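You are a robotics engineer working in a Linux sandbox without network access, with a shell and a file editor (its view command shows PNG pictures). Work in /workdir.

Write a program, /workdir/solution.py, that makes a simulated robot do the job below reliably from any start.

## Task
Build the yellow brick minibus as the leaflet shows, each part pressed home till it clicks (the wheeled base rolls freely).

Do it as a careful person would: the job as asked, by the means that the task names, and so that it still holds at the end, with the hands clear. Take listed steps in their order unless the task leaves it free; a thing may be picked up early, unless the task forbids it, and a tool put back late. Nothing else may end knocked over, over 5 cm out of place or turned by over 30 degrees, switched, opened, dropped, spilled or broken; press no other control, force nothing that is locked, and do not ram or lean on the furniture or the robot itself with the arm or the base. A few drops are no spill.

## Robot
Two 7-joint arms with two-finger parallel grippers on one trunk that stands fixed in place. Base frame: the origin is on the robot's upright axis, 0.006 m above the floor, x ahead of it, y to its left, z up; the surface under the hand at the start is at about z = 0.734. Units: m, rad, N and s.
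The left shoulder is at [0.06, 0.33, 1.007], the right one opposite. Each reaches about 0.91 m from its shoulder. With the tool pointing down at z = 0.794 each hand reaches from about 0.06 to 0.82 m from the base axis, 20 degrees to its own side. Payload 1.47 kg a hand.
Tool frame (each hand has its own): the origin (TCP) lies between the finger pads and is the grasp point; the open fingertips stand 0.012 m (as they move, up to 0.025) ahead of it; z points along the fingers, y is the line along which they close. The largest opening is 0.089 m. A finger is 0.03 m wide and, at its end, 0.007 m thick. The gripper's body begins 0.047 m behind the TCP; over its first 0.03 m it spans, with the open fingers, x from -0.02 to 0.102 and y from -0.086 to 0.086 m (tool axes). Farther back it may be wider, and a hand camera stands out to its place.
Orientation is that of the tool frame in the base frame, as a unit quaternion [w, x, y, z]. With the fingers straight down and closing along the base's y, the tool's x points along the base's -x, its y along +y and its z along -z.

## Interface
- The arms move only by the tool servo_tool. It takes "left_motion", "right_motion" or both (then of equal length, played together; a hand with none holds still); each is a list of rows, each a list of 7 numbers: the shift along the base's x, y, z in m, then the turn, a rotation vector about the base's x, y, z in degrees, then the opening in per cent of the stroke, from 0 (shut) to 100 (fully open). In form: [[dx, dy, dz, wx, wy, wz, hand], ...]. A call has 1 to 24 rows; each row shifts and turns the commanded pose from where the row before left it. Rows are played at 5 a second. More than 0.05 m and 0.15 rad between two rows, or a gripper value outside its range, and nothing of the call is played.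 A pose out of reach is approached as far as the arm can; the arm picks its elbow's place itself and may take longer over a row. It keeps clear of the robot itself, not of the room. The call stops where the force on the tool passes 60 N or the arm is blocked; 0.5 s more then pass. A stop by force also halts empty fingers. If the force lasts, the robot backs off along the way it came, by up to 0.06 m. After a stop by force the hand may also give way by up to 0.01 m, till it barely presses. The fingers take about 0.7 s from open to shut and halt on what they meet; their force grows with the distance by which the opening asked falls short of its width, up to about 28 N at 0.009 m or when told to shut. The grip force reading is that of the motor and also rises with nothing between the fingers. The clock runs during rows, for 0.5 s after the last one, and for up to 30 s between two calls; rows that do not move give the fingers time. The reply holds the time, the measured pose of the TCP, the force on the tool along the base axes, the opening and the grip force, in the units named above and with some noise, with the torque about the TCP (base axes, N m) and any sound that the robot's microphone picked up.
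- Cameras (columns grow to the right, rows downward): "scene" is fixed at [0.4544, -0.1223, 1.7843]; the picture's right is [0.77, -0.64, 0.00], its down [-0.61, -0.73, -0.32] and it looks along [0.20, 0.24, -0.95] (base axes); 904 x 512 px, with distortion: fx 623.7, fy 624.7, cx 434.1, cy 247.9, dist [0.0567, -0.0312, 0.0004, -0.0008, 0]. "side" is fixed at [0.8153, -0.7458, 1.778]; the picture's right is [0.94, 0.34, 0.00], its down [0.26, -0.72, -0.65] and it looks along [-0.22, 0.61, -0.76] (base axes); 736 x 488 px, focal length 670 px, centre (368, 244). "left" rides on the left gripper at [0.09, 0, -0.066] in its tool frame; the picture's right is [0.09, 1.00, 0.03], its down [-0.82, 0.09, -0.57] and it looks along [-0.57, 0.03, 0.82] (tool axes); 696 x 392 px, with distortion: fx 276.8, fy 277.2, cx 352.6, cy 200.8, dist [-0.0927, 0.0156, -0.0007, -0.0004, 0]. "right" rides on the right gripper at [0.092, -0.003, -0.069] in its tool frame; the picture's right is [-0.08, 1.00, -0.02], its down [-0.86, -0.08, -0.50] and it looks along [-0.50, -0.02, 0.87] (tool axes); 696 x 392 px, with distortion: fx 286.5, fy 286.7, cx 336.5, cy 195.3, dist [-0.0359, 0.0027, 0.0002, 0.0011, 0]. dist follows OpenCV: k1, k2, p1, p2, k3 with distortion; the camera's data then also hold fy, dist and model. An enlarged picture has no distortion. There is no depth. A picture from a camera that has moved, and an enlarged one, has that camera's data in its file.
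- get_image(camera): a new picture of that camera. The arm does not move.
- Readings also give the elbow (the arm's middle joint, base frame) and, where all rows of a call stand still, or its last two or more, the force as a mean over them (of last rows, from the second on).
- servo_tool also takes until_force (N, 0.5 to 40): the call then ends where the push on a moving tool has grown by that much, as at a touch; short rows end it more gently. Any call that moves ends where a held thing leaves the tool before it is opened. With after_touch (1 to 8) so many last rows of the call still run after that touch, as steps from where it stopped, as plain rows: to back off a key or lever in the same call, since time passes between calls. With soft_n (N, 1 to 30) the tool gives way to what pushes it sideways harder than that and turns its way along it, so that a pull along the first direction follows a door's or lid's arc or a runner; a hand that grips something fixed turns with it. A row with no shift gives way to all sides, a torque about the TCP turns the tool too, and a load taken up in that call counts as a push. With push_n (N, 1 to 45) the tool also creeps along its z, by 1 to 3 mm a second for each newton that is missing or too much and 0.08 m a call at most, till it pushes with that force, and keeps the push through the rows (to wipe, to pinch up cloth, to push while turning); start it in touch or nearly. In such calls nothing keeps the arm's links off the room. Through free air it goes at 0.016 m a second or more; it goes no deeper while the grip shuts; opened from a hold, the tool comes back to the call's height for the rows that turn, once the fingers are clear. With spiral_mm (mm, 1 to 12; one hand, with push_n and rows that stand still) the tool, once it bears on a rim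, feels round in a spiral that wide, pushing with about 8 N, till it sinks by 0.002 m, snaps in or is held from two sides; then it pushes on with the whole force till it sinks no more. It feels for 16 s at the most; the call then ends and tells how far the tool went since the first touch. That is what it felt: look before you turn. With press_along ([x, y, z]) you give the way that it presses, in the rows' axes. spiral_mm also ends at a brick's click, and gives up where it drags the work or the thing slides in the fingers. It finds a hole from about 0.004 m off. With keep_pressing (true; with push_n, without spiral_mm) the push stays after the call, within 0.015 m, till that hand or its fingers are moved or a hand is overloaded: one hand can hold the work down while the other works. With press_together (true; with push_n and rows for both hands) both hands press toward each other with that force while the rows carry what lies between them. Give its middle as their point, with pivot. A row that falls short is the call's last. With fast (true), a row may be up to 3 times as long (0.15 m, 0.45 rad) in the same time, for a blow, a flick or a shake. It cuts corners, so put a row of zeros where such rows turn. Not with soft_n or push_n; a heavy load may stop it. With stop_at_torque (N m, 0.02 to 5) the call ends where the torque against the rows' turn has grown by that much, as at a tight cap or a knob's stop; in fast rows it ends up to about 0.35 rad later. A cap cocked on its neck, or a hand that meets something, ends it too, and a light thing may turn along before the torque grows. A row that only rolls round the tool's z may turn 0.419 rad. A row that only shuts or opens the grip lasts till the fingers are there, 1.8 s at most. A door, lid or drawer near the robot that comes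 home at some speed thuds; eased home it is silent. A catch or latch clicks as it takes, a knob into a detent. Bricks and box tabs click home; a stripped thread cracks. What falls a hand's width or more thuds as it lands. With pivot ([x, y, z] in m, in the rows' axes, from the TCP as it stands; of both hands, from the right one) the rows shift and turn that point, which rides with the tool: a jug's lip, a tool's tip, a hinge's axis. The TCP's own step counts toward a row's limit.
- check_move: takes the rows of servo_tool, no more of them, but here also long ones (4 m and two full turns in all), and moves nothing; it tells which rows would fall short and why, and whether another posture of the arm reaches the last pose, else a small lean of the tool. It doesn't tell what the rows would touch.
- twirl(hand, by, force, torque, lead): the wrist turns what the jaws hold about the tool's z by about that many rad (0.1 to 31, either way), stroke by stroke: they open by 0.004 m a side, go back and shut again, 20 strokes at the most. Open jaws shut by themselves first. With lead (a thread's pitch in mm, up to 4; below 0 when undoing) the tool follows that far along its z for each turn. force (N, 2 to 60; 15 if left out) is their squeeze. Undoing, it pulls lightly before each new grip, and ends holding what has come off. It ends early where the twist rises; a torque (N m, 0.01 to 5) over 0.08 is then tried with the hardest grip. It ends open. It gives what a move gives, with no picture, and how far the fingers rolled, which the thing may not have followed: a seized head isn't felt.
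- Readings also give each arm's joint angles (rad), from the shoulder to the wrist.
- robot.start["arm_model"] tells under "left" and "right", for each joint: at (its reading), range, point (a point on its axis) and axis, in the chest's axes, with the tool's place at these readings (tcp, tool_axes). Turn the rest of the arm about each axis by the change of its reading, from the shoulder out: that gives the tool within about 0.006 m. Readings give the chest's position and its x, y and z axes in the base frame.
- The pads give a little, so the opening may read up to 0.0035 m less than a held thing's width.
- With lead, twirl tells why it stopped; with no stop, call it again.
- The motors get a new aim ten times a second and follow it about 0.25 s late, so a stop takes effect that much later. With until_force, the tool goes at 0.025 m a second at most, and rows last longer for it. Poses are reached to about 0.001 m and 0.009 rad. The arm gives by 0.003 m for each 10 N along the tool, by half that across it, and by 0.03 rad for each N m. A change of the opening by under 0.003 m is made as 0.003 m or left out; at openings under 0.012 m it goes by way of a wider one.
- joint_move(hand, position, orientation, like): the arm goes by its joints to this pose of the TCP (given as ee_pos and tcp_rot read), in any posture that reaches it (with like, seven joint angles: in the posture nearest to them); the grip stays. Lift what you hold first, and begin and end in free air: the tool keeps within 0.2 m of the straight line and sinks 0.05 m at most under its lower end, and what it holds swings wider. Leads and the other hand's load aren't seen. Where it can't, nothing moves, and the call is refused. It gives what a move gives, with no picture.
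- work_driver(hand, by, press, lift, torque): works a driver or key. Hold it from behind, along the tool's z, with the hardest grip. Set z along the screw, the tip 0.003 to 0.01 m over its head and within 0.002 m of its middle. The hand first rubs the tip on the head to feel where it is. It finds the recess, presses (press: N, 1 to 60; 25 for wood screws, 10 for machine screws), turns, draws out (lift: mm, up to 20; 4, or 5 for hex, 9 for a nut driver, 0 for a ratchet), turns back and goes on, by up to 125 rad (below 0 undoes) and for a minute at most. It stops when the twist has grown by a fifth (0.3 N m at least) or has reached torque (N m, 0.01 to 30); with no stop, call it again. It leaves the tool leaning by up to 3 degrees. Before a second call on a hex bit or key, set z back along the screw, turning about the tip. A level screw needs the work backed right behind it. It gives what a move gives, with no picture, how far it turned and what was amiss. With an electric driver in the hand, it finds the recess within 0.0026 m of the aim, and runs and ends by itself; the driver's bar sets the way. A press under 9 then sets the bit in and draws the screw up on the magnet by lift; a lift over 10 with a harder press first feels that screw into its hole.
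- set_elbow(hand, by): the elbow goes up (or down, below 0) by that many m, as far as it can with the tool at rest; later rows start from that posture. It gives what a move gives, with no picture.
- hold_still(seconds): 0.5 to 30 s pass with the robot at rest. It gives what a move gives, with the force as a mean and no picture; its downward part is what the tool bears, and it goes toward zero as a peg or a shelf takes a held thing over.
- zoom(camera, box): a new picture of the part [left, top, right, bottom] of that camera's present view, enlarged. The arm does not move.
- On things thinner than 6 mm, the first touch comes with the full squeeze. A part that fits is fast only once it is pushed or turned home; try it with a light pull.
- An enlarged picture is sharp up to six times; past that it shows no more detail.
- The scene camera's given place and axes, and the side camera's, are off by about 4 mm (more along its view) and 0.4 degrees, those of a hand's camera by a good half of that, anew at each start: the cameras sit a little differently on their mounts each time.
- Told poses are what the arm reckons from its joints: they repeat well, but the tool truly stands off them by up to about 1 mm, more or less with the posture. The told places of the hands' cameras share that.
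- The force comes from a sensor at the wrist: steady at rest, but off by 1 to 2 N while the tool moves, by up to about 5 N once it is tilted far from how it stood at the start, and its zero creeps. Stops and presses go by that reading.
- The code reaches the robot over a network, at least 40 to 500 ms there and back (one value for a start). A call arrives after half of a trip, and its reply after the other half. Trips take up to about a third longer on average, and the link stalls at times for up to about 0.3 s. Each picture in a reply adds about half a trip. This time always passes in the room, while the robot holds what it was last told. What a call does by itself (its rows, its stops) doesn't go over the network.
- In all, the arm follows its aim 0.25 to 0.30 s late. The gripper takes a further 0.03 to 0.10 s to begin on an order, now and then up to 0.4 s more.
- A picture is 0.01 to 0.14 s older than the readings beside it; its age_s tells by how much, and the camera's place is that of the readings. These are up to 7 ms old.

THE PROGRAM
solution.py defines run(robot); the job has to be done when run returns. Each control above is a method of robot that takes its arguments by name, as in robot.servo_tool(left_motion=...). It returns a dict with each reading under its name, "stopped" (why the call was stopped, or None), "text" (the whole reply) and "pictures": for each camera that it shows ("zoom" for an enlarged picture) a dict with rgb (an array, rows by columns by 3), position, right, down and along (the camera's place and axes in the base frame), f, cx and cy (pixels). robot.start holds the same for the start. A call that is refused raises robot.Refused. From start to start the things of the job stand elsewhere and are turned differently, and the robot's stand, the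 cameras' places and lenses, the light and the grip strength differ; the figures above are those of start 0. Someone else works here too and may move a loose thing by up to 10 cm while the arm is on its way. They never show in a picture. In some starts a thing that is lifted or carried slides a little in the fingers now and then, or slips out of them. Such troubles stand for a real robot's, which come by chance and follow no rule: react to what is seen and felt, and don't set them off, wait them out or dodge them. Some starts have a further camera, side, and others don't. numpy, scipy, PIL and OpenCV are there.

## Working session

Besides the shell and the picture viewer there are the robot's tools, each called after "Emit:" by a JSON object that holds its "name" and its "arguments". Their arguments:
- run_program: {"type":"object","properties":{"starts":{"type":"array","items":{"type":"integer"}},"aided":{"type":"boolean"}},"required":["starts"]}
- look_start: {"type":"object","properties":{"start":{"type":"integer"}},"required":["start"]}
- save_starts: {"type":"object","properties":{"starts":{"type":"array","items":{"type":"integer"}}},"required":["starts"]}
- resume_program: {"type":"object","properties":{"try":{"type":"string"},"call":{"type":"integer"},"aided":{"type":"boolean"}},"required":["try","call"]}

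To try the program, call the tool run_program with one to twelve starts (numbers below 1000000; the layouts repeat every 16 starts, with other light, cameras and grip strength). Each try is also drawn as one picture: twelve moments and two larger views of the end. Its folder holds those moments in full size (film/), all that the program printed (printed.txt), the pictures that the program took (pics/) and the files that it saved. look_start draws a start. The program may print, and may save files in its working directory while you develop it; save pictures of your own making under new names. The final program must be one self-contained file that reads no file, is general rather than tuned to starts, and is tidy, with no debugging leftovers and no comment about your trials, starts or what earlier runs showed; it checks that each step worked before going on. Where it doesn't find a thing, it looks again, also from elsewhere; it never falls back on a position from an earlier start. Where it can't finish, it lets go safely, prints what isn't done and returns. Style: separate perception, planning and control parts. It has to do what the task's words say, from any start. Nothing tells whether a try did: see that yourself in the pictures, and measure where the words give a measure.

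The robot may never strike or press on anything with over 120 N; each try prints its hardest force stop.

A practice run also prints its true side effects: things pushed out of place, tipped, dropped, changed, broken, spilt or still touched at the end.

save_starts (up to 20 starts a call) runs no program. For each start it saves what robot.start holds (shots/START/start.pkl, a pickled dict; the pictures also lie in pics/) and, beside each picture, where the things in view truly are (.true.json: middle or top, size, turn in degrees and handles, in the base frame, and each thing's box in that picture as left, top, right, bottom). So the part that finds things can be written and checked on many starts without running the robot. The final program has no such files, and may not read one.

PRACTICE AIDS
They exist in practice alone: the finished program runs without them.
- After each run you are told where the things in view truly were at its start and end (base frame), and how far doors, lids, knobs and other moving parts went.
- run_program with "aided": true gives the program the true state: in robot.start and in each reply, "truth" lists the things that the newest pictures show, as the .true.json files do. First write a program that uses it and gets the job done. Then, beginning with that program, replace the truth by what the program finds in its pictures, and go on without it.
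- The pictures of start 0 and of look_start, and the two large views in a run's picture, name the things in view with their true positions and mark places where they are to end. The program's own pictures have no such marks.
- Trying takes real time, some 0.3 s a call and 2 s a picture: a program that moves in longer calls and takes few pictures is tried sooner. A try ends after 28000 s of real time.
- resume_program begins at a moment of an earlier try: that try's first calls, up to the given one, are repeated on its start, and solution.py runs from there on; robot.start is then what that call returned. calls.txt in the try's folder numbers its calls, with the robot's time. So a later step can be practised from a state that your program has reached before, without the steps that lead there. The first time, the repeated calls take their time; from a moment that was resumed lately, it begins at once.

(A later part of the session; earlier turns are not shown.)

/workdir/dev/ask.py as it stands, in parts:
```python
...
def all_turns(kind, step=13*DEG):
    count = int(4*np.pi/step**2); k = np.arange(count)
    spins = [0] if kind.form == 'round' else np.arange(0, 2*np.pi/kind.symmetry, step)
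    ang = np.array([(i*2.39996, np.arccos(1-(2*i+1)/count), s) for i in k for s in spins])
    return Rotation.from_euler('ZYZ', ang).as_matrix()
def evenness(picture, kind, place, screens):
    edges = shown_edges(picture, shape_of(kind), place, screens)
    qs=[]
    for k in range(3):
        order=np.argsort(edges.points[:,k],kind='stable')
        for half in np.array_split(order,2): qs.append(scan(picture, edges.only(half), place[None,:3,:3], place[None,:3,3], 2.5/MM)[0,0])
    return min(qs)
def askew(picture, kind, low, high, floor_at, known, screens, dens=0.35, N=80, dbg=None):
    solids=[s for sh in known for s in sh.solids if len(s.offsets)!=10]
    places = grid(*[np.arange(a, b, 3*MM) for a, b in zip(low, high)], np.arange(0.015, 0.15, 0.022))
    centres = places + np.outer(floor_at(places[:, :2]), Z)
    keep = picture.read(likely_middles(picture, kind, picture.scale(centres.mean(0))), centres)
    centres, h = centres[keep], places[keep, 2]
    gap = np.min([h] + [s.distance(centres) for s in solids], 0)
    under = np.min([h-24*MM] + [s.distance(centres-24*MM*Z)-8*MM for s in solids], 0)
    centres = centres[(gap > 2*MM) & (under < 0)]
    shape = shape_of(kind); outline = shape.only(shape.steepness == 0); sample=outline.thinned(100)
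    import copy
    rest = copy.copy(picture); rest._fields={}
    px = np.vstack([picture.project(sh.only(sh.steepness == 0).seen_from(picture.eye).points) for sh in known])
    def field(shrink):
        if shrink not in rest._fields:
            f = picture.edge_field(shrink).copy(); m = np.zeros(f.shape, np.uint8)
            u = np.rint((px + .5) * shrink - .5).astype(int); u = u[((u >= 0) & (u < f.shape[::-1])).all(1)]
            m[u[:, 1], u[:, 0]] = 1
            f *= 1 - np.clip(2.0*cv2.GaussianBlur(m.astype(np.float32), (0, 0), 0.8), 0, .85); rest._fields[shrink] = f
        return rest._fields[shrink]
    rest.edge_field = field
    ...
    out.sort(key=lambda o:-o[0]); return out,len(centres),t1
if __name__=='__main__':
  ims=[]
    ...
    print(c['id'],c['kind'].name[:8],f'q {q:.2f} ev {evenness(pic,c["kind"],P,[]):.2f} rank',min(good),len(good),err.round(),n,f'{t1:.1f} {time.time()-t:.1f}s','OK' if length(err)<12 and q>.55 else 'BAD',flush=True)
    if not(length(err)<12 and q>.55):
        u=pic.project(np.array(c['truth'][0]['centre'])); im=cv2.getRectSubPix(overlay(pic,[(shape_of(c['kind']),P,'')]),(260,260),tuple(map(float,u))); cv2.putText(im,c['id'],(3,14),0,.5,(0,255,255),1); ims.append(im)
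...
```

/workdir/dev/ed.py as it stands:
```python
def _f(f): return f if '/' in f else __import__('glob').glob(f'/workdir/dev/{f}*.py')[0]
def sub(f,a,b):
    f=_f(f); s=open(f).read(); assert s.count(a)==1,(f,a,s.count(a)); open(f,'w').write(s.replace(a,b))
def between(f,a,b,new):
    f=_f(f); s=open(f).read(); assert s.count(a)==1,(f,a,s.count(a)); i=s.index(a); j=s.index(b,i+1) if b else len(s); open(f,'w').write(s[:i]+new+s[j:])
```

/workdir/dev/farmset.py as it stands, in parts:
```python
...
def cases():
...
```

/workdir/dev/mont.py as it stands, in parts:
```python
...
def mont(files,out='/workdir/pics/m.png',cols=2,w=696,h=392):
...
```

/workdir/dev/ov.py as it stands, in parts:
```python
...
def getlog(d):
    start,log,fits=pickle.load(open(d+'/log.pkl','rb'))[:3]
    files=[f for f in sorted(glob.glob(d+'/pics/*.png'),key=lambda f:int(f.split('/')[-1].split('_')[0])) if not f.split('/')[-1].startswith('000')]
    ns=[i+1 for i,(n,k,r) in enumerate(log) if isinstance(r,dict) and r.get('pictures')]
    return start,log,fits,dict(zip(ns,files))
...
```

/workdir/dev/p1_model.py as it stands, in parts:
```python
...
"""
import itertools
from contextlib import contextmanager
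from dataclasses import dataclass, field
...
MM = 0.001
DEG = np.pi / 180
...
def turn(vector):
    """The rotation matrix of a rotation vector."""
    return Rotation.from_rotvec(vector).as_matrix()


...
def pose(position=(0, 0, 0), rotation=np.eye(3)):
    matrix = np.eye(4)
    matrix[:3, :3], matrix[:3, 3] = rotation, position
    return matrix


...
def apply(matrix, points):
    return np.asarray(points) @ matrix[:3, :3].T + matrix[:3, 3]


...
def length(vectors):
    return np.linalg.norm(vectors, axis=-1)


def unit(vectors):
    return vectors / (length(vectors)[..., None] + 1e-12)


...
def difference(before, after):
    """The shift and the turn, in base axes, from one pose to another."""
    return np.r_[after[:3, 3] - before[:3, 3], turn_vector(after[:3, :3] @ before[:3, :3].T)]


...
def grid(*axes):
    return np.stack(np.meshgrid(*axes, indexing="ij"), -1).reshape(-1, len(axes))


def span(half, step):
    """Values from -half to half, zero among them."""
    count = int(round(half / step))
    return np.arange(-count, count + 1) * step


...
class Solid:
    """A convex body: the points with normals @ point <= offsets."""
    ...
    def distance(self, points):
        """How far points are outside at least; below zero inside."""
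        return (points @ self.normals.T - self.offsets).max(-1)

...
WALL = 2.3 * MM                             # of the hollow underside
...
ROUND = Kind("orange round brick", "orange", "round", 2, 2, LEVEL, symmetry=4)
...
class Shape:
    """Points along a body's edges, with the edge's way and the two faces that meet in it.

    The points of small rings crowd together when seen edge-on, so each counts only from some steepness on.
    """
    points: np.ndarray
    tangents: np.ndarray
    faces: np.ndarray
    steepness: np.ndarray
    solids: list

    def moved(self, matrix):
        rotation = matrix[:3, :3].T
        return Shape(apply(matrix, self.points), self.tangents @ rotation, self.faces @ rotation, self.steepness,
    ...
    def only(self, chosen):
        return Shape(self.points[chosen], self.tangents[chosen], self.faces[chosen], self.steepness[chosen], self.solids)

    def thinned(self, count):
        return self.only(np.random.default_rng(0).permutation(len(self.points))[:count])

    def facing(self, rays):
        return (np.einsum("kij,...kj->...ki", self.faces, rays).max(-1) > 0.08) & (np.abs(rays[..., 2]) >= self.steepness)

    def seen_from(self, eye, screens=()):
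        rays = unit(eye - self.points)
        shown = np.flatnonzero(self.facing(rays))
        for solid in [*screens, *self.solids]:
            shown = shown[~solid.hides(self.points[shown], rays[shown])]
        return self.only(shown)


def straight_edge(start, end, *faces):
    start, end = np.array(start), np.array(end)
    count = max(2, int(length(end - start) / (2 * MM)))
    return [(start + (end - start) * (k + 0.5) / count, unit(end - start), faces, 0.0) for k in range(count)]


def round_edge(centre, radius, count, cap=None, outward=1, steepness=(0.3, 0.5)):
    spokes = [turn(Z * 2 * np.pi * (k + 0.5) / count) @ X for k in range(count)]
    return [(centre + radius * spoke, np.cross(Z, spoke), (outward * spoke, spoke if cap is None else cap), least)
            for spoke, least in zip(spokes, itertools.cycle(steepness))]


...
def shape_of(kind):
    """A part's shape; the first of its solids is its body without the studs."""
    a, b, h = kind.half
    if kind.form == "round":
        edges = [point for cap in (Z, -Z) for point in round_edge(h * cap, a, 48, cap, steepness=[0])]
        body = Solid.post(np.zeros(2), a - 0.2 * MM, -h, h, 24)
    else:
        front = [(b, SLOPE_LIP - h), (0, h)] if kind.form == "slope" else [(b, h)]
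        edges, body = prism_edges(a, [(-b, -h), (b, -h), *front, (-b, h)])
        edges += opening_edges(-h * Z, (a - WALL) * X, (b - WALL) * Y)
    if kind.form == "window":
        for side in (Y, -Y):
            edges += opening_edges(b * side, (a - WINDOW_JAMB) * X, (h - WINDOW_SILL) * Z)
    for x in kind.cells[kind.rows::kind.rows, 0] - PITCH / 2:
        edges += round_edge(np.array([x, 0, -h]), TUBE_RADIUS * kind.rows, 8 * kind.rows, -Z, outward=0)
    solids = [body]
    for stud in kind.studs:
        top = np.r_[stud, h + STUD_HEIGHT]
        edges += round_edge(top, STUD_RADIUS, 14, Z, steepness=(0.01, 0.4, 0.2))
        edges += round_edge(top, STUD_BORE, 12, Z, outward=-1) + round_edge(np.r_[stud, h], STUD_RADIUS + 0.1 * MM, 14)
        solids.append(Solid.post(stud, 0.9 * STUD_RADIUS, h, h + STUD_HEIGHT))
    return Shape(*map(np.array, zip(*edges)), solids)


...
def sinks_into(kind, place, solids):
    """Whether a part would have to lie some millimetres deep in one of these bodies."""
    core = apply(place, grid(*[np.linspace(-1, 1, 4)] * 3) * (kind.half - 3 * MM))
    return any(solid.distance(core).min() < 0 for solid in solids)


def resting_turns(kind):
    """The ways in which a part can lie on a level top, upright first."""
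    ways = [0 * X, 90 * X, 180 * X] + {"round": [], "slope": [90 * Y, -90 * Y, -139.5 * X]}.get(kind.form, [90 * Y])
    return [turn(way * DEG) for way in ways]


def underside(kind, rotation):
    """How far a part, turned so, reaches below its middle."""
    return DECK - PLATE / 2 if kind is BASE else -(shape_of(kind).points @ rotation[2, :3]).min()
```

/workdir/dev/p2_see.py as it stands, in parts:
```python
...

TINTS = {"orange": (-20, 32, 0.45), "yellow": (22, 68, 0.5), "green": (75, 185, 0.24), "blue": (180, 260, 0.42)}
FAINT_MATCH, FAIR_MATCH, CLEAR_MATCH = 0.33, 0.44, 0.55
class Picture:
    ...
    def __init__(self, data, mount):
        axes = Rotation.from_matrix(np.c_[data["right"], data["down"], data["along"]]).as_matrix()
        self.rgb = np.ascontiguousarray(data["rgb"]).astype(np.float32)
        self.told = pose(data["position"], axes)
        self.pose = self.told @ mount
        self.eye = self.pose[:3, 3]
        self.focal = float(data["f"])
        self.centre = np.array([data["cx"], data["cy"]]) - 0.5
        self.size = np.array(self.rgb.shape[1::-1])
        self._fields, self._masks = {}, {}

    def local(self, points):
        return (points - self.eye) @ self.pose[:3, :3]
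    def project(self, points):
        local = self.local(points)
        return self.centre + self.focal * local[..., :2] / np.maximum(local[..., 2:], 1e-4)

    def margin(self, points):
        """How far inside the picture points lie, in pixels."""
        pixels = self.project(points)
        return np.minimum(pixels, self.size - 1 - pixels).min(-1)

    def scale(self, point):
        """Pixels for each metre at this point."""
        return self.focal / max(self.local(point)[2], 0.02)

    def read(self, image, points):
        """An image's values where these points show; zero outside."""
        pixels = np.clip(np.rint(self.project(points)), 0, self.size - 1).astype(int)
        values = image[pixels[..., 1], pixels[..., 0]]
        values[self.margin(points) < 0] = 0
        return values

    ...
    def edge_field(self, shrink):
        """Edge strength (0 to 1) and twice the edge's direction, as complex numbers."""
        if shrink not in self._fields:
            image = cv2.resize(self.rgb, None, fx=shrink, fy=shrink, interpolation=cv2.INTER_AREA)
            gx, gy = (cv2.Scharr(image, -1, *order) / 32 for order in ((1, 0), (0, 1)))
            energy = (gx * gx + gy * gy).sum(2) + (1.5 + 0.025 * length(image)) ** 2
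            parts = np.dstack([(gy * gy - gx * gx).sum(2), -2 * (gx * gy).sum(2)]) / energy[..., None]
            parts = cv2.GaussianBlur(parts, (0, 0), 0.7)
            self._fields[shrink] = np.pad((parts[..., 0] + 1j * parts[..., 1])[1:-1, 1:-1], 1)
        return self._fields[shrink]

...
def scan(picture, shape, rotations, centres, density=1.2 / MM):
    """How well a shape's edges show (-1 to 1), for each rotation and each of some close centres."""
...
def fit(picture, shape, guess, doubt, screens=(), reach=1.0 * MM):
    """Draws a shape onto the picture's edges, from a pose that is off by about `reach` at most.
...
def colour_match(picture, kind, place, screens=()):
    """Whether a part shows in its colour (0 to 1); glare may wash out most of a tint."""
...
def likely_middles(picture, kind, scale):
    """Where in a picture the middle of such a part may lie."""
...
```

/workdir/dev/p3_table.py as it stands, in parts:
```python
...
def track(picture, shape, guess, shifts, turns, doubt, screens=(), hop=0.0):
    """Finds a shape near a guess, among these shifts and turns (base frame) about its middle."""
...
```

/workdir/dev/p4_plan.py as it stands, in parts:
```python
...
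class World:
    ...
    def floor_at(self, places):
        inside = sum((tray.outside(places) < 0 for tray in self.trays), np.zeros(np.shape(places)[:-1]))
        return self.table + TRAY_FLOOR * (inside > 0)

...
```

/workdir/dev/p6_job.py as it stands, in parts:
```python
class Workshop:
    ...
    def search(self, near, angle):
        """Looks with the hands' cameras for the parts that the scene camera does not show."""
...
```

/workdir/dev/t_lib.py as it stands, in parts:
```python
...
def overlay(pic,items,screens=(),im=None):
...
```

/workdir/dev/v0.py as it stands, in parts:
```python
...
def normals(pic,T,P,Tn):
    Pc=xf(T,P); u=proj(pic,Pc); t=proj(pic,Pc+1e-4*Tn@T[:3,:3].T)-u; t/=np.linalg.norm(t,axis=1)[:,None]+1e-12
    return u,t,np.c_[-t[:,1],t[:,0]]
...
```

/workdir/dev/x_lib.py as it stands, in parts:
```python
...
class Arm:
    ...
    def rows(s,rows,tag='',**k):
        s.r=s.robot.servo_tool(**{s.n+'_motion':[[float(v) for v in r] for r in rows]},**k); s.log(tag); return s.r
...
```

```bash
cd /workdir/dev; sed -i "s/if not(length(err)<12 and q>.55):/if not(length(err)<12 and q>.55) or len(sys.argv)>3:/" ask.py; OMP_NUM_THREADS=1 python3 ask.py scene 0.35 21:88 21:134 21:148 34:270 34:287 34:303 39:238 39:268 39:312 49:169 52:70 52:84 >/dev/null
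```

```text
(no output)
```

View /workdir/pics/m.png

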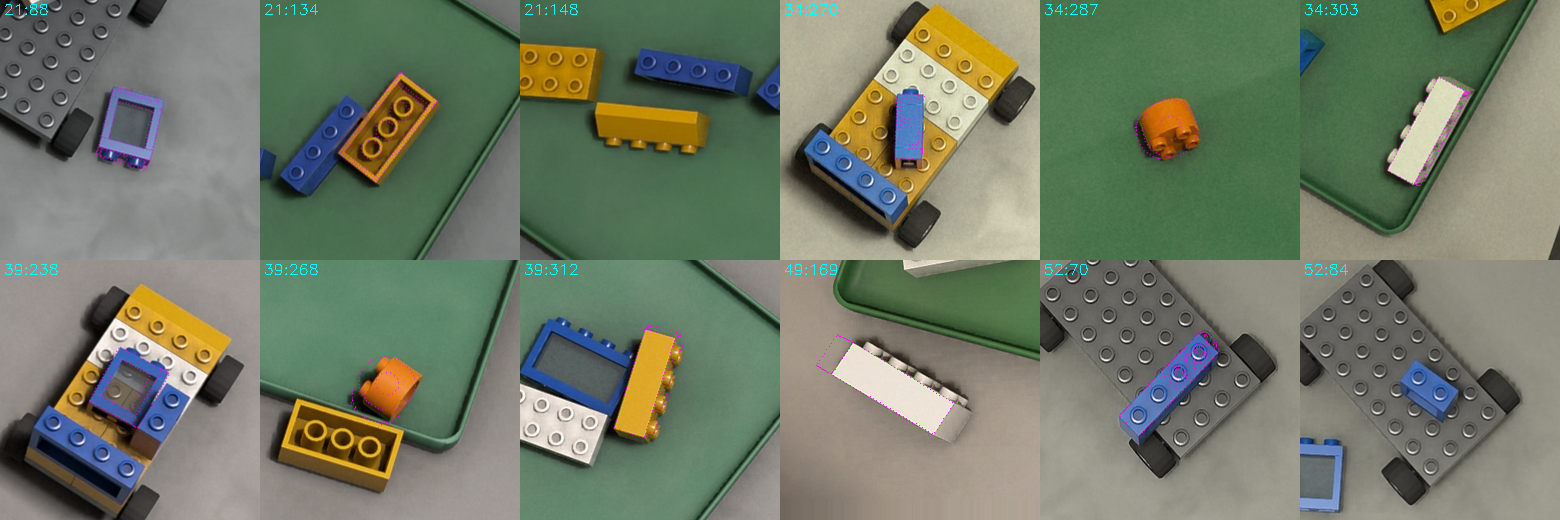

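```bash
cd /workdir/dev; python3 - <<'E'
from ed import *
sub('p2','"blue": (180, 260, 0.42)','"blue": (190, 260, 0.3)')
sub('p1','''    The points of small rings crowd together when seen edge-on, so each counts only from some steepness on.
''','''    The points of small rings crowd together when seen edge-on, so each counts only from some steepness on.
    The lines on a barrel have long face normals, which makes them count only where they are its outline.
''')
sub('p1','''        return (np.einsum("kij,...kj->...ki", self.faces, rays).max(-1) > 0.08) & (np.abs(rays[..., 2]) >= self.steepness)
''','''        toward = np.einsum("kij,...kj->...ki", self.faces, rays).max(-1)
        return (toward > 0.08) & (toward < 1.05) & (np.abs(rays[..., 2]) >= self.steepness)
''')
sub('p1','''        edges = [point for cap in (Z, -Z) for point in round_edge(h * cap, a, 48, cap, steepness=[0])]
''','''        edges = [point for cap in (Z, -Z) for point in round_edge(h * cap, a, 48, cap, steepness=[0])]
        edges += round_edge(-h * Z, a - WALL, 40, -Z, outward=0, steepness=[0])
        for spoke in spokes(32):
            edges += straight_edge(a * spoke - h * Z, a * spoke + h * Z, 5 * spoke, 5 * spoke)
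''')
sub('p1','''def round_edge(centre, radius, count, cap=None, outward=1, steepness=(0.3, 0.5)):
    spokes = [turn(Z * 2 * np.pi * (k + 0.5) / count) @ X for k in range(count)]
''','''def spokes(count):
    return turn(np.outer(np.arange(count) + 0.5, Z * 2 * np.pi / count)) @ X


def round_edge(centre, radius, count, cap=None, outward=1, steepness=(0.3, 0.5)):
''')
sub('p1','zip(spokes, itertools','zip(spokes(count), itertools')
sub('p1','''    ways = [0 * X, 90 * X, 180 * X] + {"round": [], "slope": [90 * Y, -90 * Y, -139.5 * X]}.get(kind.form, [90 * Y])
    return [turn(way * DEG) for way in ways]
''','''    others = {"round": [(90, roll) for roll in range(15, 90, 15)], "slope": [(90, 90), (90, -90), (-139.5, 0)]}
    ways = [(0, 0), (90, 0), (180, 0)] + others.get(kind.form, [(90, 90)])
    return [turn(X * tip * DEG) @ turn(Z * roll * DEG) for tip, roll in ways]
''')
between('./ask.py','def askew(',"if __name__",'''import os
ER=int(os.environ.get('ER',0)); NP=int(os.environ.get('NP',12)); N=int(os.environ.get('N',120)); ST=float(os.environ.get('ST',13))
def askew(picture, kind, low, high, floor_at, known, screens, dens=0.35, dbg=None):
    solids=[s for sh in known for s in sh.solids if len(s.offsets)!=10]
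    places = grid(*[np.arange(a, b, 3.5*MM) for a, b in zip(low, high)], np.arange(0.012, 0.15, 0.016))
    centres = places + np.outer(floor_at(places[:, :2]), Z)
    keep = picture.read(likely_middles(picture, kind, picture.scale(centres[0::9].mean(0))), centres)
    centres, h = centres[keep], places[keep, 2]
    gap = np.min([h] + [s.distance(centres) for s in solids], 0)
    under = np.min([h-45*MM] + [s.distance(centres-24*MM*Z)-8*MM for s in solids], 0)
    centres = centres[(gap > 2*MM) & (under < 0)]
    shape = shape_of(kind); outline = shape.only(shape.steepness < (0.05 if ER else 0.001)); sample=outline.thinned(400 if kind.form=='round' else 120)
    R = all_turns(kind,ST*DEG); hints = []
    patches = np.unique(centres // (24*MM), axis=0, return_inverse=True)[1].ravel()
    t=time.time()
    for patch in np.unique(patches):
        close = centres[patches == patch]
        sc = scan(picture, sample, R, close, dens/MM)
        best = sc.max(1)
        for r in np.argsort(-best)[:NP]: hints.append((pose(close[sc[r].argmax()], R[r]), best[r]))
    hints.sort(key=lambda h: -h[1]); out=[]; t1=time.time()-t
    hints=list(itertools.islice((h for h in hints if colour_match(picture,kind,h[0],screens)>.9),N))
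    doubt=[25*MM]*3+[10*DEG]*3
    mid=sorted([(*fit(picture, outline, place, doubt, screens, 2.5*MM)[:2],rank) for rank,(place, s) in enumerate(hints[:N])],key=lambda m:-m[1])
    mid=[m for m in mid if not sinks_into(kind,m[0],solids)]
    for place,s,rank in mid[:8]:
      for flip in (0*X, X):
        P=place@pose(rotation=turn(np.pi*flip))
        P,q=track(picture, shape, P, grid(span(18*MM,1.5*MM),span(6*MM,1.5*MM),span(6*MM,1.5*MM))@P[:3,:3].T, np.outer(span(45*DEG*(kind.form=='round'),9*DEG),P[:3,2]), doubt, screens)
        shifts = grid(span(3*MM,1.5*MM), span(3*MM,1.5*MM), span(.06,.02)*length(place[:3,3]-picture.eye)) @ np.array([picture.pose[:3,0],picture.pose[:3,1],unit(place[:3,3]-picture.eye)])
        turns = grid(*[span(5*DEG,5*DEG)]*3)
        P,q = track(picture, shape, P, shifts, turns, doubt, screens)
        q *= colour_match(picture, kind, P, screens) * (not sinks_into(kind, P, solids))
        out.append((q,rank,P))
    out.sort(key=lambda o:-o[0]); return out,len(centres),t1
''')
s=open('ask.py').read().replace('length(err)<12','length(err)<9'); open('ask.py','w').write(s)
E
export OMP_NUM_THREADS=1; (ER=0 python3 ask.py hand 0.35 > /tmp/a.txt &  ER=1 python3 ask.py hand 0.35 > /tmp/b.txt; wait); for f in a b; do grep -c OK /tmp/$f.txt; grep -v OK /tmp/$f.txt; done; grep OK /tmp/a.txt | awk '{printf "%s/%s/%s ", $5,$7,$9}'
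```

```text
24
21:104 orange r q 0.50 ev 0.45 rank 5 2 [ 7. -0. 13.] 210 0.4 2.4s BAD
21:134 yellow b q 0.72 ev 0.58 rank 49 3 [ 30. 149.  24.] 632 4.3 6.0s BAD
21:148 yellow s q 0.64 ev 0.51 rank 46 1 [ 14. -12.   1.] 1327 17.0 18.9s BAD
34:255 small wi q 0.69 ev 0.61 rank 14 3 [-157.  118.   12.] 941 6.6 8.1s BAD
34:270 small wi q 0.52 ev 0.26 rank 101 2 [-1.  2. -0.] 1422 8.1 9.8s BAD
34:287 orange r q 0.42 ev 0.33 rank 8 4 [  2.  -3. -18.] 174 0.3 2.2s BAD
34:303 white br q 0.59 ev 0.29 rank 45 5 [66. 82. 35.] 1941 14.0 16.1s BAD
39:238 small wi q 0.84 ev 0.79 rank 17 2 [-57.  17. -22.] 2350 11.0 12.6s BAD
39:268 orange r q 0.41 ev 0.33 rank 12 5 [-1. -1. -1.] 358 0.6 2.4s BAD
46:204 white br q 0.51 ev 0.34 rank 56 2 [  5. -16.   8.] 2561 12.8 14.7s BAD
46:267 wide win q 0.71 ev 0.68 rank 42 2 [ 5. -2. 39.] 541 2.2 4.1s BAD
49:169 white br q 0.60 ev 0.28 rank 32 5 [110.  69.  -7.] 2451 12.6 14.6s BAD
49:197 small wi q 0.84 ev -0.26 rank 1 1 [-80.  28.  15.] 1556 6.5 8.0s BAD
49:211 yellow b q 0.67 ev 0.54 rank 70 1 [-24. -14. -65.] 866 3.8 5.6s BAD
52:84 small wi q 0.45 ev -0.03 rank 10 3 [-119.   10.  -57.] 1178 5.9 7.3s BAD
25
21:104 orange r q 0.57 ev 0.34 rank 39 1 [17.  2. 47.] 210 0.4 2.3s BAD
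21:134 yellow b q 0.72 ev 0.60 rank 56 1 [ 29. 149.  24.] 632 4.4 6.1s BAD
34:255 small wi q 0.68 ev 0.61 rank 1 2 [-157.  118.   13.] 941 6.7 8.1s BAD
34:287 orange r q 0.41 ev 0.30 rank 25 3 [  2.  -3. -19.] 174 0.3 2.4s BAD
34:303 white br q 0.61 ev 0.31 rank 70 3 [42. 84.  2.] 1941 14.2 16.3s BAD
34:331 yellow b q 0.81 ev 0.06 rank 107 2 [17. 12. 26.] 1098 6.5 8.2s BAD
39:238 small wi q 0.88 ev 0.84 rank 39 1 [-56.  14. -22.] 2350 11.0 12.7s BAD
39:268 orange r q 0.45 ev 0.20 rank 13 2 [ -3.  24. -55.] 358 0.6 2.4s BAD
39:284 white br q 0.58 ev 0.27 rank 19 2 [ -40. -137.    2.] 2108 14.5 16.6s BAD
46:204 white br q 0.51 ev 0.23 rank 53 3 [-17.  56.  52.] 2561 12.9 14.7s BAD
49:169 white br q 0.58 ev 0.29 rank 63 2 [99. 68.  3.] 2451 12.8 14.7s BAD
49:197 small wi q 0.81 ev 0.66 rank 0 2 [-50.  24.  42.] 1556 6.5 8.0s BAD
49:211 yellow b q 0.70 ev 0.53 rank 86 1 [-24. -14. -64.] 866 3.9 5.7s BAD
52:84 small wi q 0.53 ev 0.37 rank 18 3 [-70.  33. -14.] 1178 6.0 7.5s BAD
0.69/0.58/0 0.79/0.41/5 0.71/0.49/1 0.87/0.84/4 0.84/0.54/9 0.83/0.80/10 0.77/0.72/0 0.68/0.58/23 0.81/0.78/15 0.75/0.66/3 0.72/0.70/24 0.72/0.68/9 0.70/0.54/9 0.66/0.57/16 0.62/0.56/1 0.68/0.60/2 0.80/0.71/1 0.84/0.81/4 0.65/0.57/8 0.68/0.54/0 0.79/0.78/3 0.66/0.53/1 0.64/0.54/2 0.75/0.72/2 
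```

```bash
cd /workdir/dev; python3 - <<'E'
from ov import *
for d in sorted(glob.glob('/workdir/runs/0[12]*_start*')):
    try: start,log,fits,files=getlog(d)
    except Exception: continue
    for n,(name,k,r) in enumerate(log,1):
        if isinstance(r,dict) and 'left the tool' in str(r.get('stopped')):
            side=[x for x in k if 'motion' in x][0].split('_')[0]; rows=np.array(k[side+'_motion'])
            if rows[:,6].max()>0: continue
            m=n-1
            while not(log[m-1][0]=='servo_tool' and np.array(log[m-1][1].get(side+'_motion',[[0]*7]))[:,6].max()>0): m-=1
            g=log[m][2]
            print(d[-11:],n,'grip@',m+1,'dt',round(r['time_s']-g['time_s'],1),'from',g[side+'_ee_pos'],'w',g[side+'_grip_width'],'at',r[side+'_ee_pos'],r['stopped'][:18],len(rows),rows[:,:3].sum(0))
E
```

```text
023_start46 66 grip@ 64 dt 3.7 from [0.615, 0.2907, 0.7742] w 0.0315 at [0.5106, 0.0721, 0.8296] stopped in row 10  13 [-0.142 -0.299  0.003]
023_start46 338 grip@ 338 dt 0.0 from [0.465, 0.0138, 0.7905] w 0.0141 at [0.465, 0.0138, 0.7905] stopped in row 1 ( 1 [0. 0. 0.]
023_start47 341 grip@ 338 dt 9.8 from [0.763, 0.0134, 0.7952] w 0.0315 at [0.5339, 0.1955, 0.8411] stopped in row 4 ( 4 [-0.001  0.002 -0.076]
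024_start34 575 grip@ 572 dt 14.1 from [0.3889, -0.1239, 0.8147] w 0.0316 at [0.393, -0.1528, 0.9399] stopped in row 7 ( 10 [ 0.001 -0.009  0.   ]
024_start52 208 grip@ 206 dt 8.4 from [0.4073, 0.1716, 0.7738] w 0.0636 at [0.4076, 0.1925, 0.8415] stopped in row 17  17 [-0.    0.02 -0.  ]
024_start52 391 grip@ 384 dt 22.8 from [0.5767, -0.0806, 0.7913] w 0.0156 at [0.3936, 0.1884, 0.9099] stopped in row 5 ( 15 [ 0.01   0.001 -0.019]
024_start52 579 grip@ 578 dt 3.7 from [0.551, 0.413, 0.7947] w 0.0605 at [0.5511, 0.4134, 0.8397] stopped in row 2 ( 2 [0.    0.    0.055]
027_start60 224 grip@ 221 dt 14.7 from [0.7647, -0.3603, 0.7729] w 0.0152 at [0.4573, -0.1704, 0.8191] stopped in row 1 ( 1 [ 0.     0.001 -0.018]
```

```bash
cd /workdir/dev; cat > ask0.py <<'E'
from ask import *
ims=[]; T={}
for c in cases():
    if not c['truth'] or c['hand'] is None: continue
    pic=c['hand']; kind=c['kind']; t=np.array(c['truth'][0]['centre']); shape=shape_of(kind)
    R=all_turns(kind,6*DEG); C=t+grid(*[span(4*MM,2*MM)]*3); C=C[length(C-t)<4.1*MM]; sc=scan(pic,shape.only(shape.steepness<.05).thinned(400 if kind is ROUND else 150),R,C,0.7/MM); best=sc.max(1); res=[]
    for r in np.argsort(-best)[:15]:
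        for flip in (0*X,X):
            P=pose(C[sc[r].argmax()],R[r]@turn(np.pi*flip))
            res.append(track(pic,shape,P,grid(*[span(3*MM,1.5*MM)]*3),np.outer(span(45*DEG*(kind.form=='round'),9*DEG),P[:3,2]),[5*MM]*3+[5*DEG]*3,c['screens']))
    P,q=max(res,key=lambda r:r[1]); T[c['id']]=(P,q)
    if c['id'] in '21:104 21:134 34:255 34:287 34:303 39:238 39:268 46:187 46:204 49:169 49:197 52:84'.split():
        u=pic.project(t); im=cv2.getRectSubPix(overlay(pic,[(shape,P,'')]),(170,170),tuple(map(float,u))); im=cv2.resize(im,(280,280),interpolation=cv2.INTER_CUBIC); cv2.putText(im,c['id']+f' {q:.2f} s{pic.scale(t)*MM:.1f}',(3,14),0,.5,(0,255,255),1); ims.append(im)
pickle.dump(T,open('/workdir/dev/farmtrue.pkl','wb')); mont(ims,cols=6,w=280,h=280); print({k:round(v[1],2) for k,v in T.items()})
E
python3 ask0.py
```

```text
{'21:74': 0.69, '21:88': 0.79, '21:104': 0.54, '21:118': 0.84, '21:134': 0.78, '21:148': 0.74, '34:255': 0.82, '34:270': 0.69, '34:287': 0.42, '34:303': 0.63, '34:317': 0.87, '34:331': 0.64, '34:345': 0.83, '39:238': 0.71, '39:253': 0.77, '39:268': 0.59, '39:284': 0.69, '39:298': 0.81, '39:312': 0.8, '46:170': 0.72, '46:187': 0.72, '46:204': 0.65, '46:221': 0.73, '46:253': 0.67, '46:267': 0.64, '49:123': 0.63, '49:137': 0.71, '49:154': 0.8, '49:169': 0.48, '49:183': 0.84, '49:197': 0.73, '49:211': 0.54, '52:70': 0.65, '52:84': 0.62, '52:99': 0.68, '52:115': 0.8, '52:132': 0.66, '52:147': 0.67, '52:163': 0.75}
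```

View /workdir/pics/m.png

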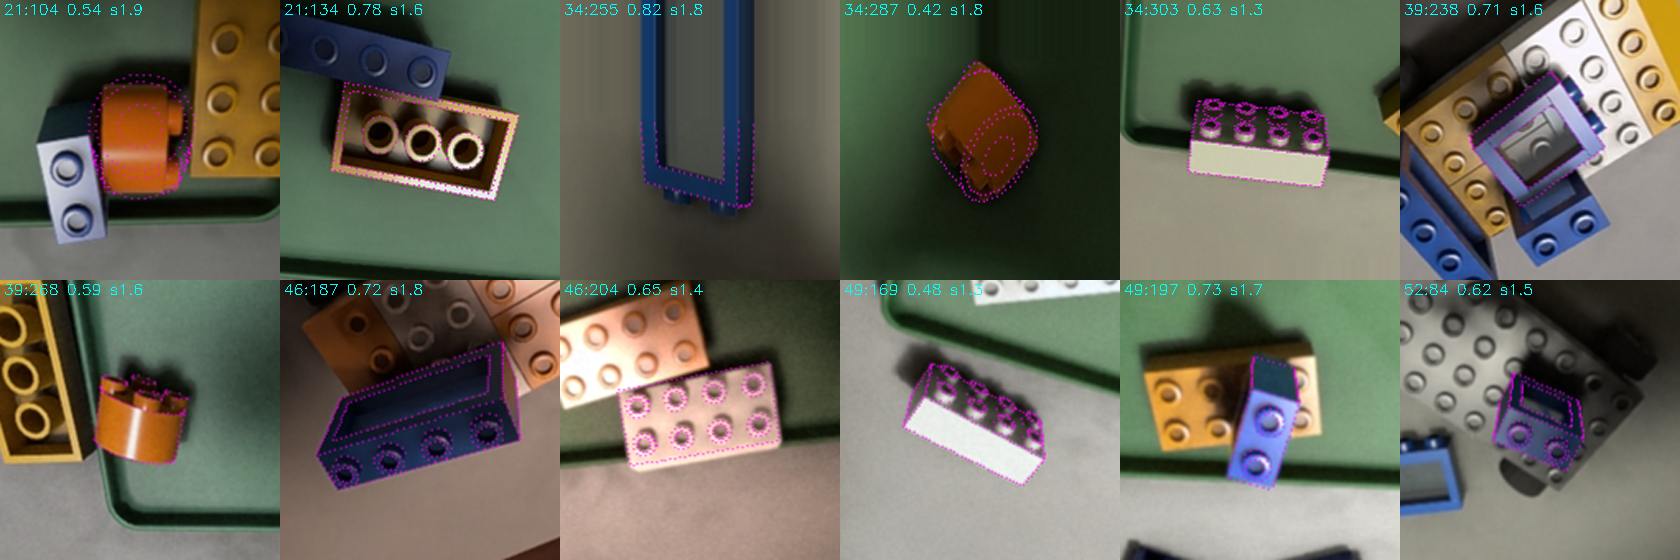

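```bash
cd /workdir/dev
python3 - <<'E'
from ed import *
sub('p1','import itertools\n','import copy\nimport itertools\n')
sub('p2','''        self._fields, self._masks = {}, {}

''','''        self._fields, self._masks, self._spent = {}, {}, np.zeros((0, 2))

    def without(self, shapes):
        """The same picture, in which the edges of these shapes no longer count."""
        edges = [shape.only(self.margin(shape.points) > 0).seen_from(self.eye) for shape in shapes]
        rest = copy.copy(self)
        rest._fields = {}
        rest._spent = self.project(np.vstack([e.points + shift * e.tangents for e in edges for shift in span(0.8 * MM, 0.4 * MM)]))
        return rest

''')
sub('p2','''            parts = cv2.GaussianBlur(parts, (0, 0), 0.7)
''','''            spent = np.histogram2d(*(shrink * (self._spent + 0.5)).T[::-1], [np.arange(n + 1) for n in energy.shape])[0]
            parts[cv2.blur(np.sign(spent), (3, 3)) > 0.2] *= 0.2
            parts = cv2.GaussianBlur(parts, (0, 0), 0.7)
''')
between('./ask.py','import os',"if __name__",'''import os
ER=int(os.environ.get('ER',0)); NP=int(os.environ.get('NP',20)); N=int(os.environ.get('N',100)); ST=float(os.environ.get('ST',13))
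def settled(picture, kind, place, floor, solids):
    ray = picture.eye - place[:3, 3]; ray /= ray[2]
    shifts = np.outer(floor + underside(kind, place) - place[2, 3] + np.arange(0, 0.15, 3 * MM), ray)
    core = apply(place, grid(*[np.linspace(-1, 1, 4)] * 3) * (kind.half - 3 * MM)) + shifts[:, None] - 3*MM*Z
    free = np.min([solid.distance(core).min(1) for solid in solids if solid.distance(place[:3,3])<.1]+[np.ones(len(shifts))], 0) > 0
    return pose(shifts[free.argmax()]) @ place
def askew(picture, kind, low, high, floor_at, known, screens, dens=0.35, dbg=None):
    solids=[s for sh in known for s in sh.solids if len(s.offsets)!=10]
    solids=[Solid(s.normals[s.normals[:,2]>-.5],s.offsets[s.normals[:,2]>-.5]) for s in solids]
    rest=picture.without(known)
    places = grid(*[np.arange(a, b, 3*MM) for a, b in zip(low, high)]); centres=np.c_[places,floor_at(places)+.04]
    centres = centres[picture.read(likely_middles(rest, kind, picture.scale(centres.mean(0))), centres)]
    shape = shape_of(kind); outline = shape.only(shape.steepness < (0.05 if ER else 0.001)); sample=outline.thinned(400 if kind.form=='round' else 120)
    R = all_turns(kind,ST*DEG); hints = []
    patches = np.unique(centres[:,:2] // (24*MM), axis=0, return_inverse=True)[1].ravel()
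    t=time.time()
    for patch in np.unique(patches):
        close = centres[patches == patch]
        sc = scan(rest, sample, R, close, dens/MM)
        best = sc.max(1)
        for r in np.argsort(-best)[:NP]: hints.append((pose(close[sc[r].argmax()], R[r]), best[r]))
    hints.sort(key=lambda h: -h[1]); out=[]; t1=time.time()-t
    doubt=[10*MM]*3+[10*DEG]*3
    S=lambda P: settled(picture,kind,P,floor_at(P[:2,3]),solids)
    mid=sorted([(*fit(rest, outline, S(place), doubt, screens, 2.5*MM)[:2],rank) for rank,(place, s) in enumerate(hints[:N])],key=lambda m:-m[1])
    tried=[]
    for place,s,rank in mid:
      if len(tried)>=10: break
      if any(np.abs(difference(o,place)/U/5)[[0,1,3,4,5]].max()<1 for o in tried): continue
      tried.append(place)
      for flip in (0*X, X):
        P=S(place@pose(rotation=turn(np.pi*flip)))
        P,q=track(rest, shape, P, grid(span(15*MM,1.5*MM),span(15*MM,1.5*MM),[0]), np.outer(span(45*DEG*(kind.form=='round'),9*DEG),P[:3,2]), doubt, screens)
        P,q = track(rest, shape, S(P), grid(span(3*MM,1.5*MM), span(3*MM,1.5*MM), [0]), grid(*[span(10*DEG,5*DEG)]*3), doubt, screens)
        q = min(q,1.8*evenness(rest,kind,P,[]))*colour_match(picture, kind, P, screens)
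        out.append((q,rank,P))
    out.sort(key=lambda o:-o[0]); return out,len(centres),t1
''')
s=open('ask.py').read().replace('length(err)<9','length(err)<14').replace('q>.55','q>.44'); open('ask.py','w').write(s)
E
export OMP_NUM_THREADS=1; (ER=0 python3 ask.py scene 0.35 > /tmp/a.txt &  ER=1 python3 ask.py scene 0.35 > /tmp/b.txt; wait); for f in a b; do grep -c OK /tmp/$f.txt; grep -v OK /tmp/$f.txt; done; grep OK /tmp/b.txt | awk '{printf "%s=%s/%s/%s ", $1,$5,$7,$9}'
```

```text
26
21:74 white br q 0.51 ev 0.29 rank 6 3 [ 98. -56. -13.] 404 2.7 4.4s BAD
21:104 orange r q 0.07 ev 0.16 rank 0 3 [-11. -22.  12.] 65 0.1 1.4s BAD
21:148 yellow s q 0.79 ev 0.81 rank 1 2 [ -80. -116.  -20.] 752 7.2 9.5s BAD
34:255 small wi q 0.46 ev 0.29 rank 0 3 [-13.  12.  20.] 195 1.4 2.9s BAD
34:270 small wi q 0.45 ev 0.44 rank 17 1 [22. 51. 33.] 307 1.4 3.1s BAD
39:238 small wi q 0.21 ev 0.18 rank 78 2 [26. 48. 54.] 524 1.9 3.7s BAD
39:268 orange r q 0.44 ev 0.30 rank 7 5 [3. 5. 5.] 91 0.1 1.7s BAD
39:284 white br q 0.59 ev 0.39 rank 29 2 [-6. 10. 25.] 299 2.1 4.1s BAD
46:170 small wi q 0.24 ev 0.16 rank 4 3 [ 12.  -4. -11.] 49 0.4 1.8s BAD
46:187 wide win q 0.68 ev 0.47 rank 10 2 [ 4. 13.  4.] 132 0.6 2.6s BAD
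49:123 orange r q 0.30 ev 0.20 rank 92 1 [-12. 102.  31.] 556 0.6 2.2s BAD
49:197 small wi q 0.56 ev 0.43 rank 23 9 [-112.   47.  -36.] 450 2.0 3.6s BAD
52:84 small wi q 0.53 ev 0.37 rank 27 4 [-81.  14. -47.] 393 1.4 3.1s BAD
25
21:74 white br q 0.51 ev 0.28 rank 41 1 [ 99. -56. -13.] 404 2.7 4.4s BAD
21:88 small wi q 0.80 ev 0.76 rank 23 1 [  1.  -8. -16.] 157 0.8 2.6s BAD
21:104 orange r q 0.15 ev 0.07 rank 27 2 [-10. -15.  13.] 65 0.1 1.4s BAD
21:148 yellow s q 0.79 ev 0.81 rank 0 3 [ -80. -116.  -20.] 752 7.2 9.5s BAD
34:255 small wi q 0.47 ev 0.33 rank 1 3 [-6.  5. 14.] 195 1.4 3.0s BAD
34:270 small wi q 0.24 ev 0.12 rank 8 2 [22. 52. 35.] 307 1.4 3.1s BAD
39:238 small wi q 0.14 ev 0.21 rank 8 2 [24. 36. 46.] 524 1.9 3.7s BAD
39:284 white br q 0.57 ev 0.36 rank 6 4 [-6. 12. 31.] 299 2.0 3.9s BAD
46:170 small wi q 0.23 ev 0.21 rank 7 1 [ 11.  -4. -13.] 49 0.4 1.8s BAD
46:204 white br q 0.35 ev 0.31 rank 63 1 [-49.  64.  12.] 654 3.7 5.2s BAD
49:123 orange r q 0.43 ev 0.41 rank 49 1 [ -0. 101.  31.] 556 0.6 2.1s BAD
49:137 small wi q 0.71 ev 0.54 rank 0 4 [-0.  3. 14.] 140 0.6 2.7s BAD
49:197 small wi q 0.56 ev 0.43 rank 28 7 [-112.   47.  -36.] 450 2.0 3.6s BAD
52:84 small wi q 0.53 ev 0.37 rank 44 5 [-81.  14. -45.] 393 1.5 3.1s BAD
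21:118=0.80/0.77/6 21:134=0.78/0.80/2 34:287=0.53/0.39/18 34:303=0.65/0.59/0 34:317=0.85/0.81/7 34:331=0.75/0.42/3 34:345=0.84/0.53/0 39:253=0.88/0.85/1 39:268=0.45/0.35/0 39:298=0.79/0.74/0 39:312=0.82/0.72/2 46:187=0.67/0.57/8 46:221=0.70/0.65/0 46:253=0.61/0.71/19 46:267=0.70/0.60/7 49:154=0.81/0.67/6 49:169=0.72/0.67/85 49:183=0.84/0.79/32 49:211=0.73/0.60/10 52:70=0.55/0.64/94 52:99=0.80/0.77/2 52:115=0.85/0.82/2 52:132=0.73/0.68/4 52:147=0.79/0.77/2 52:163=0.77/0.73/0 
```

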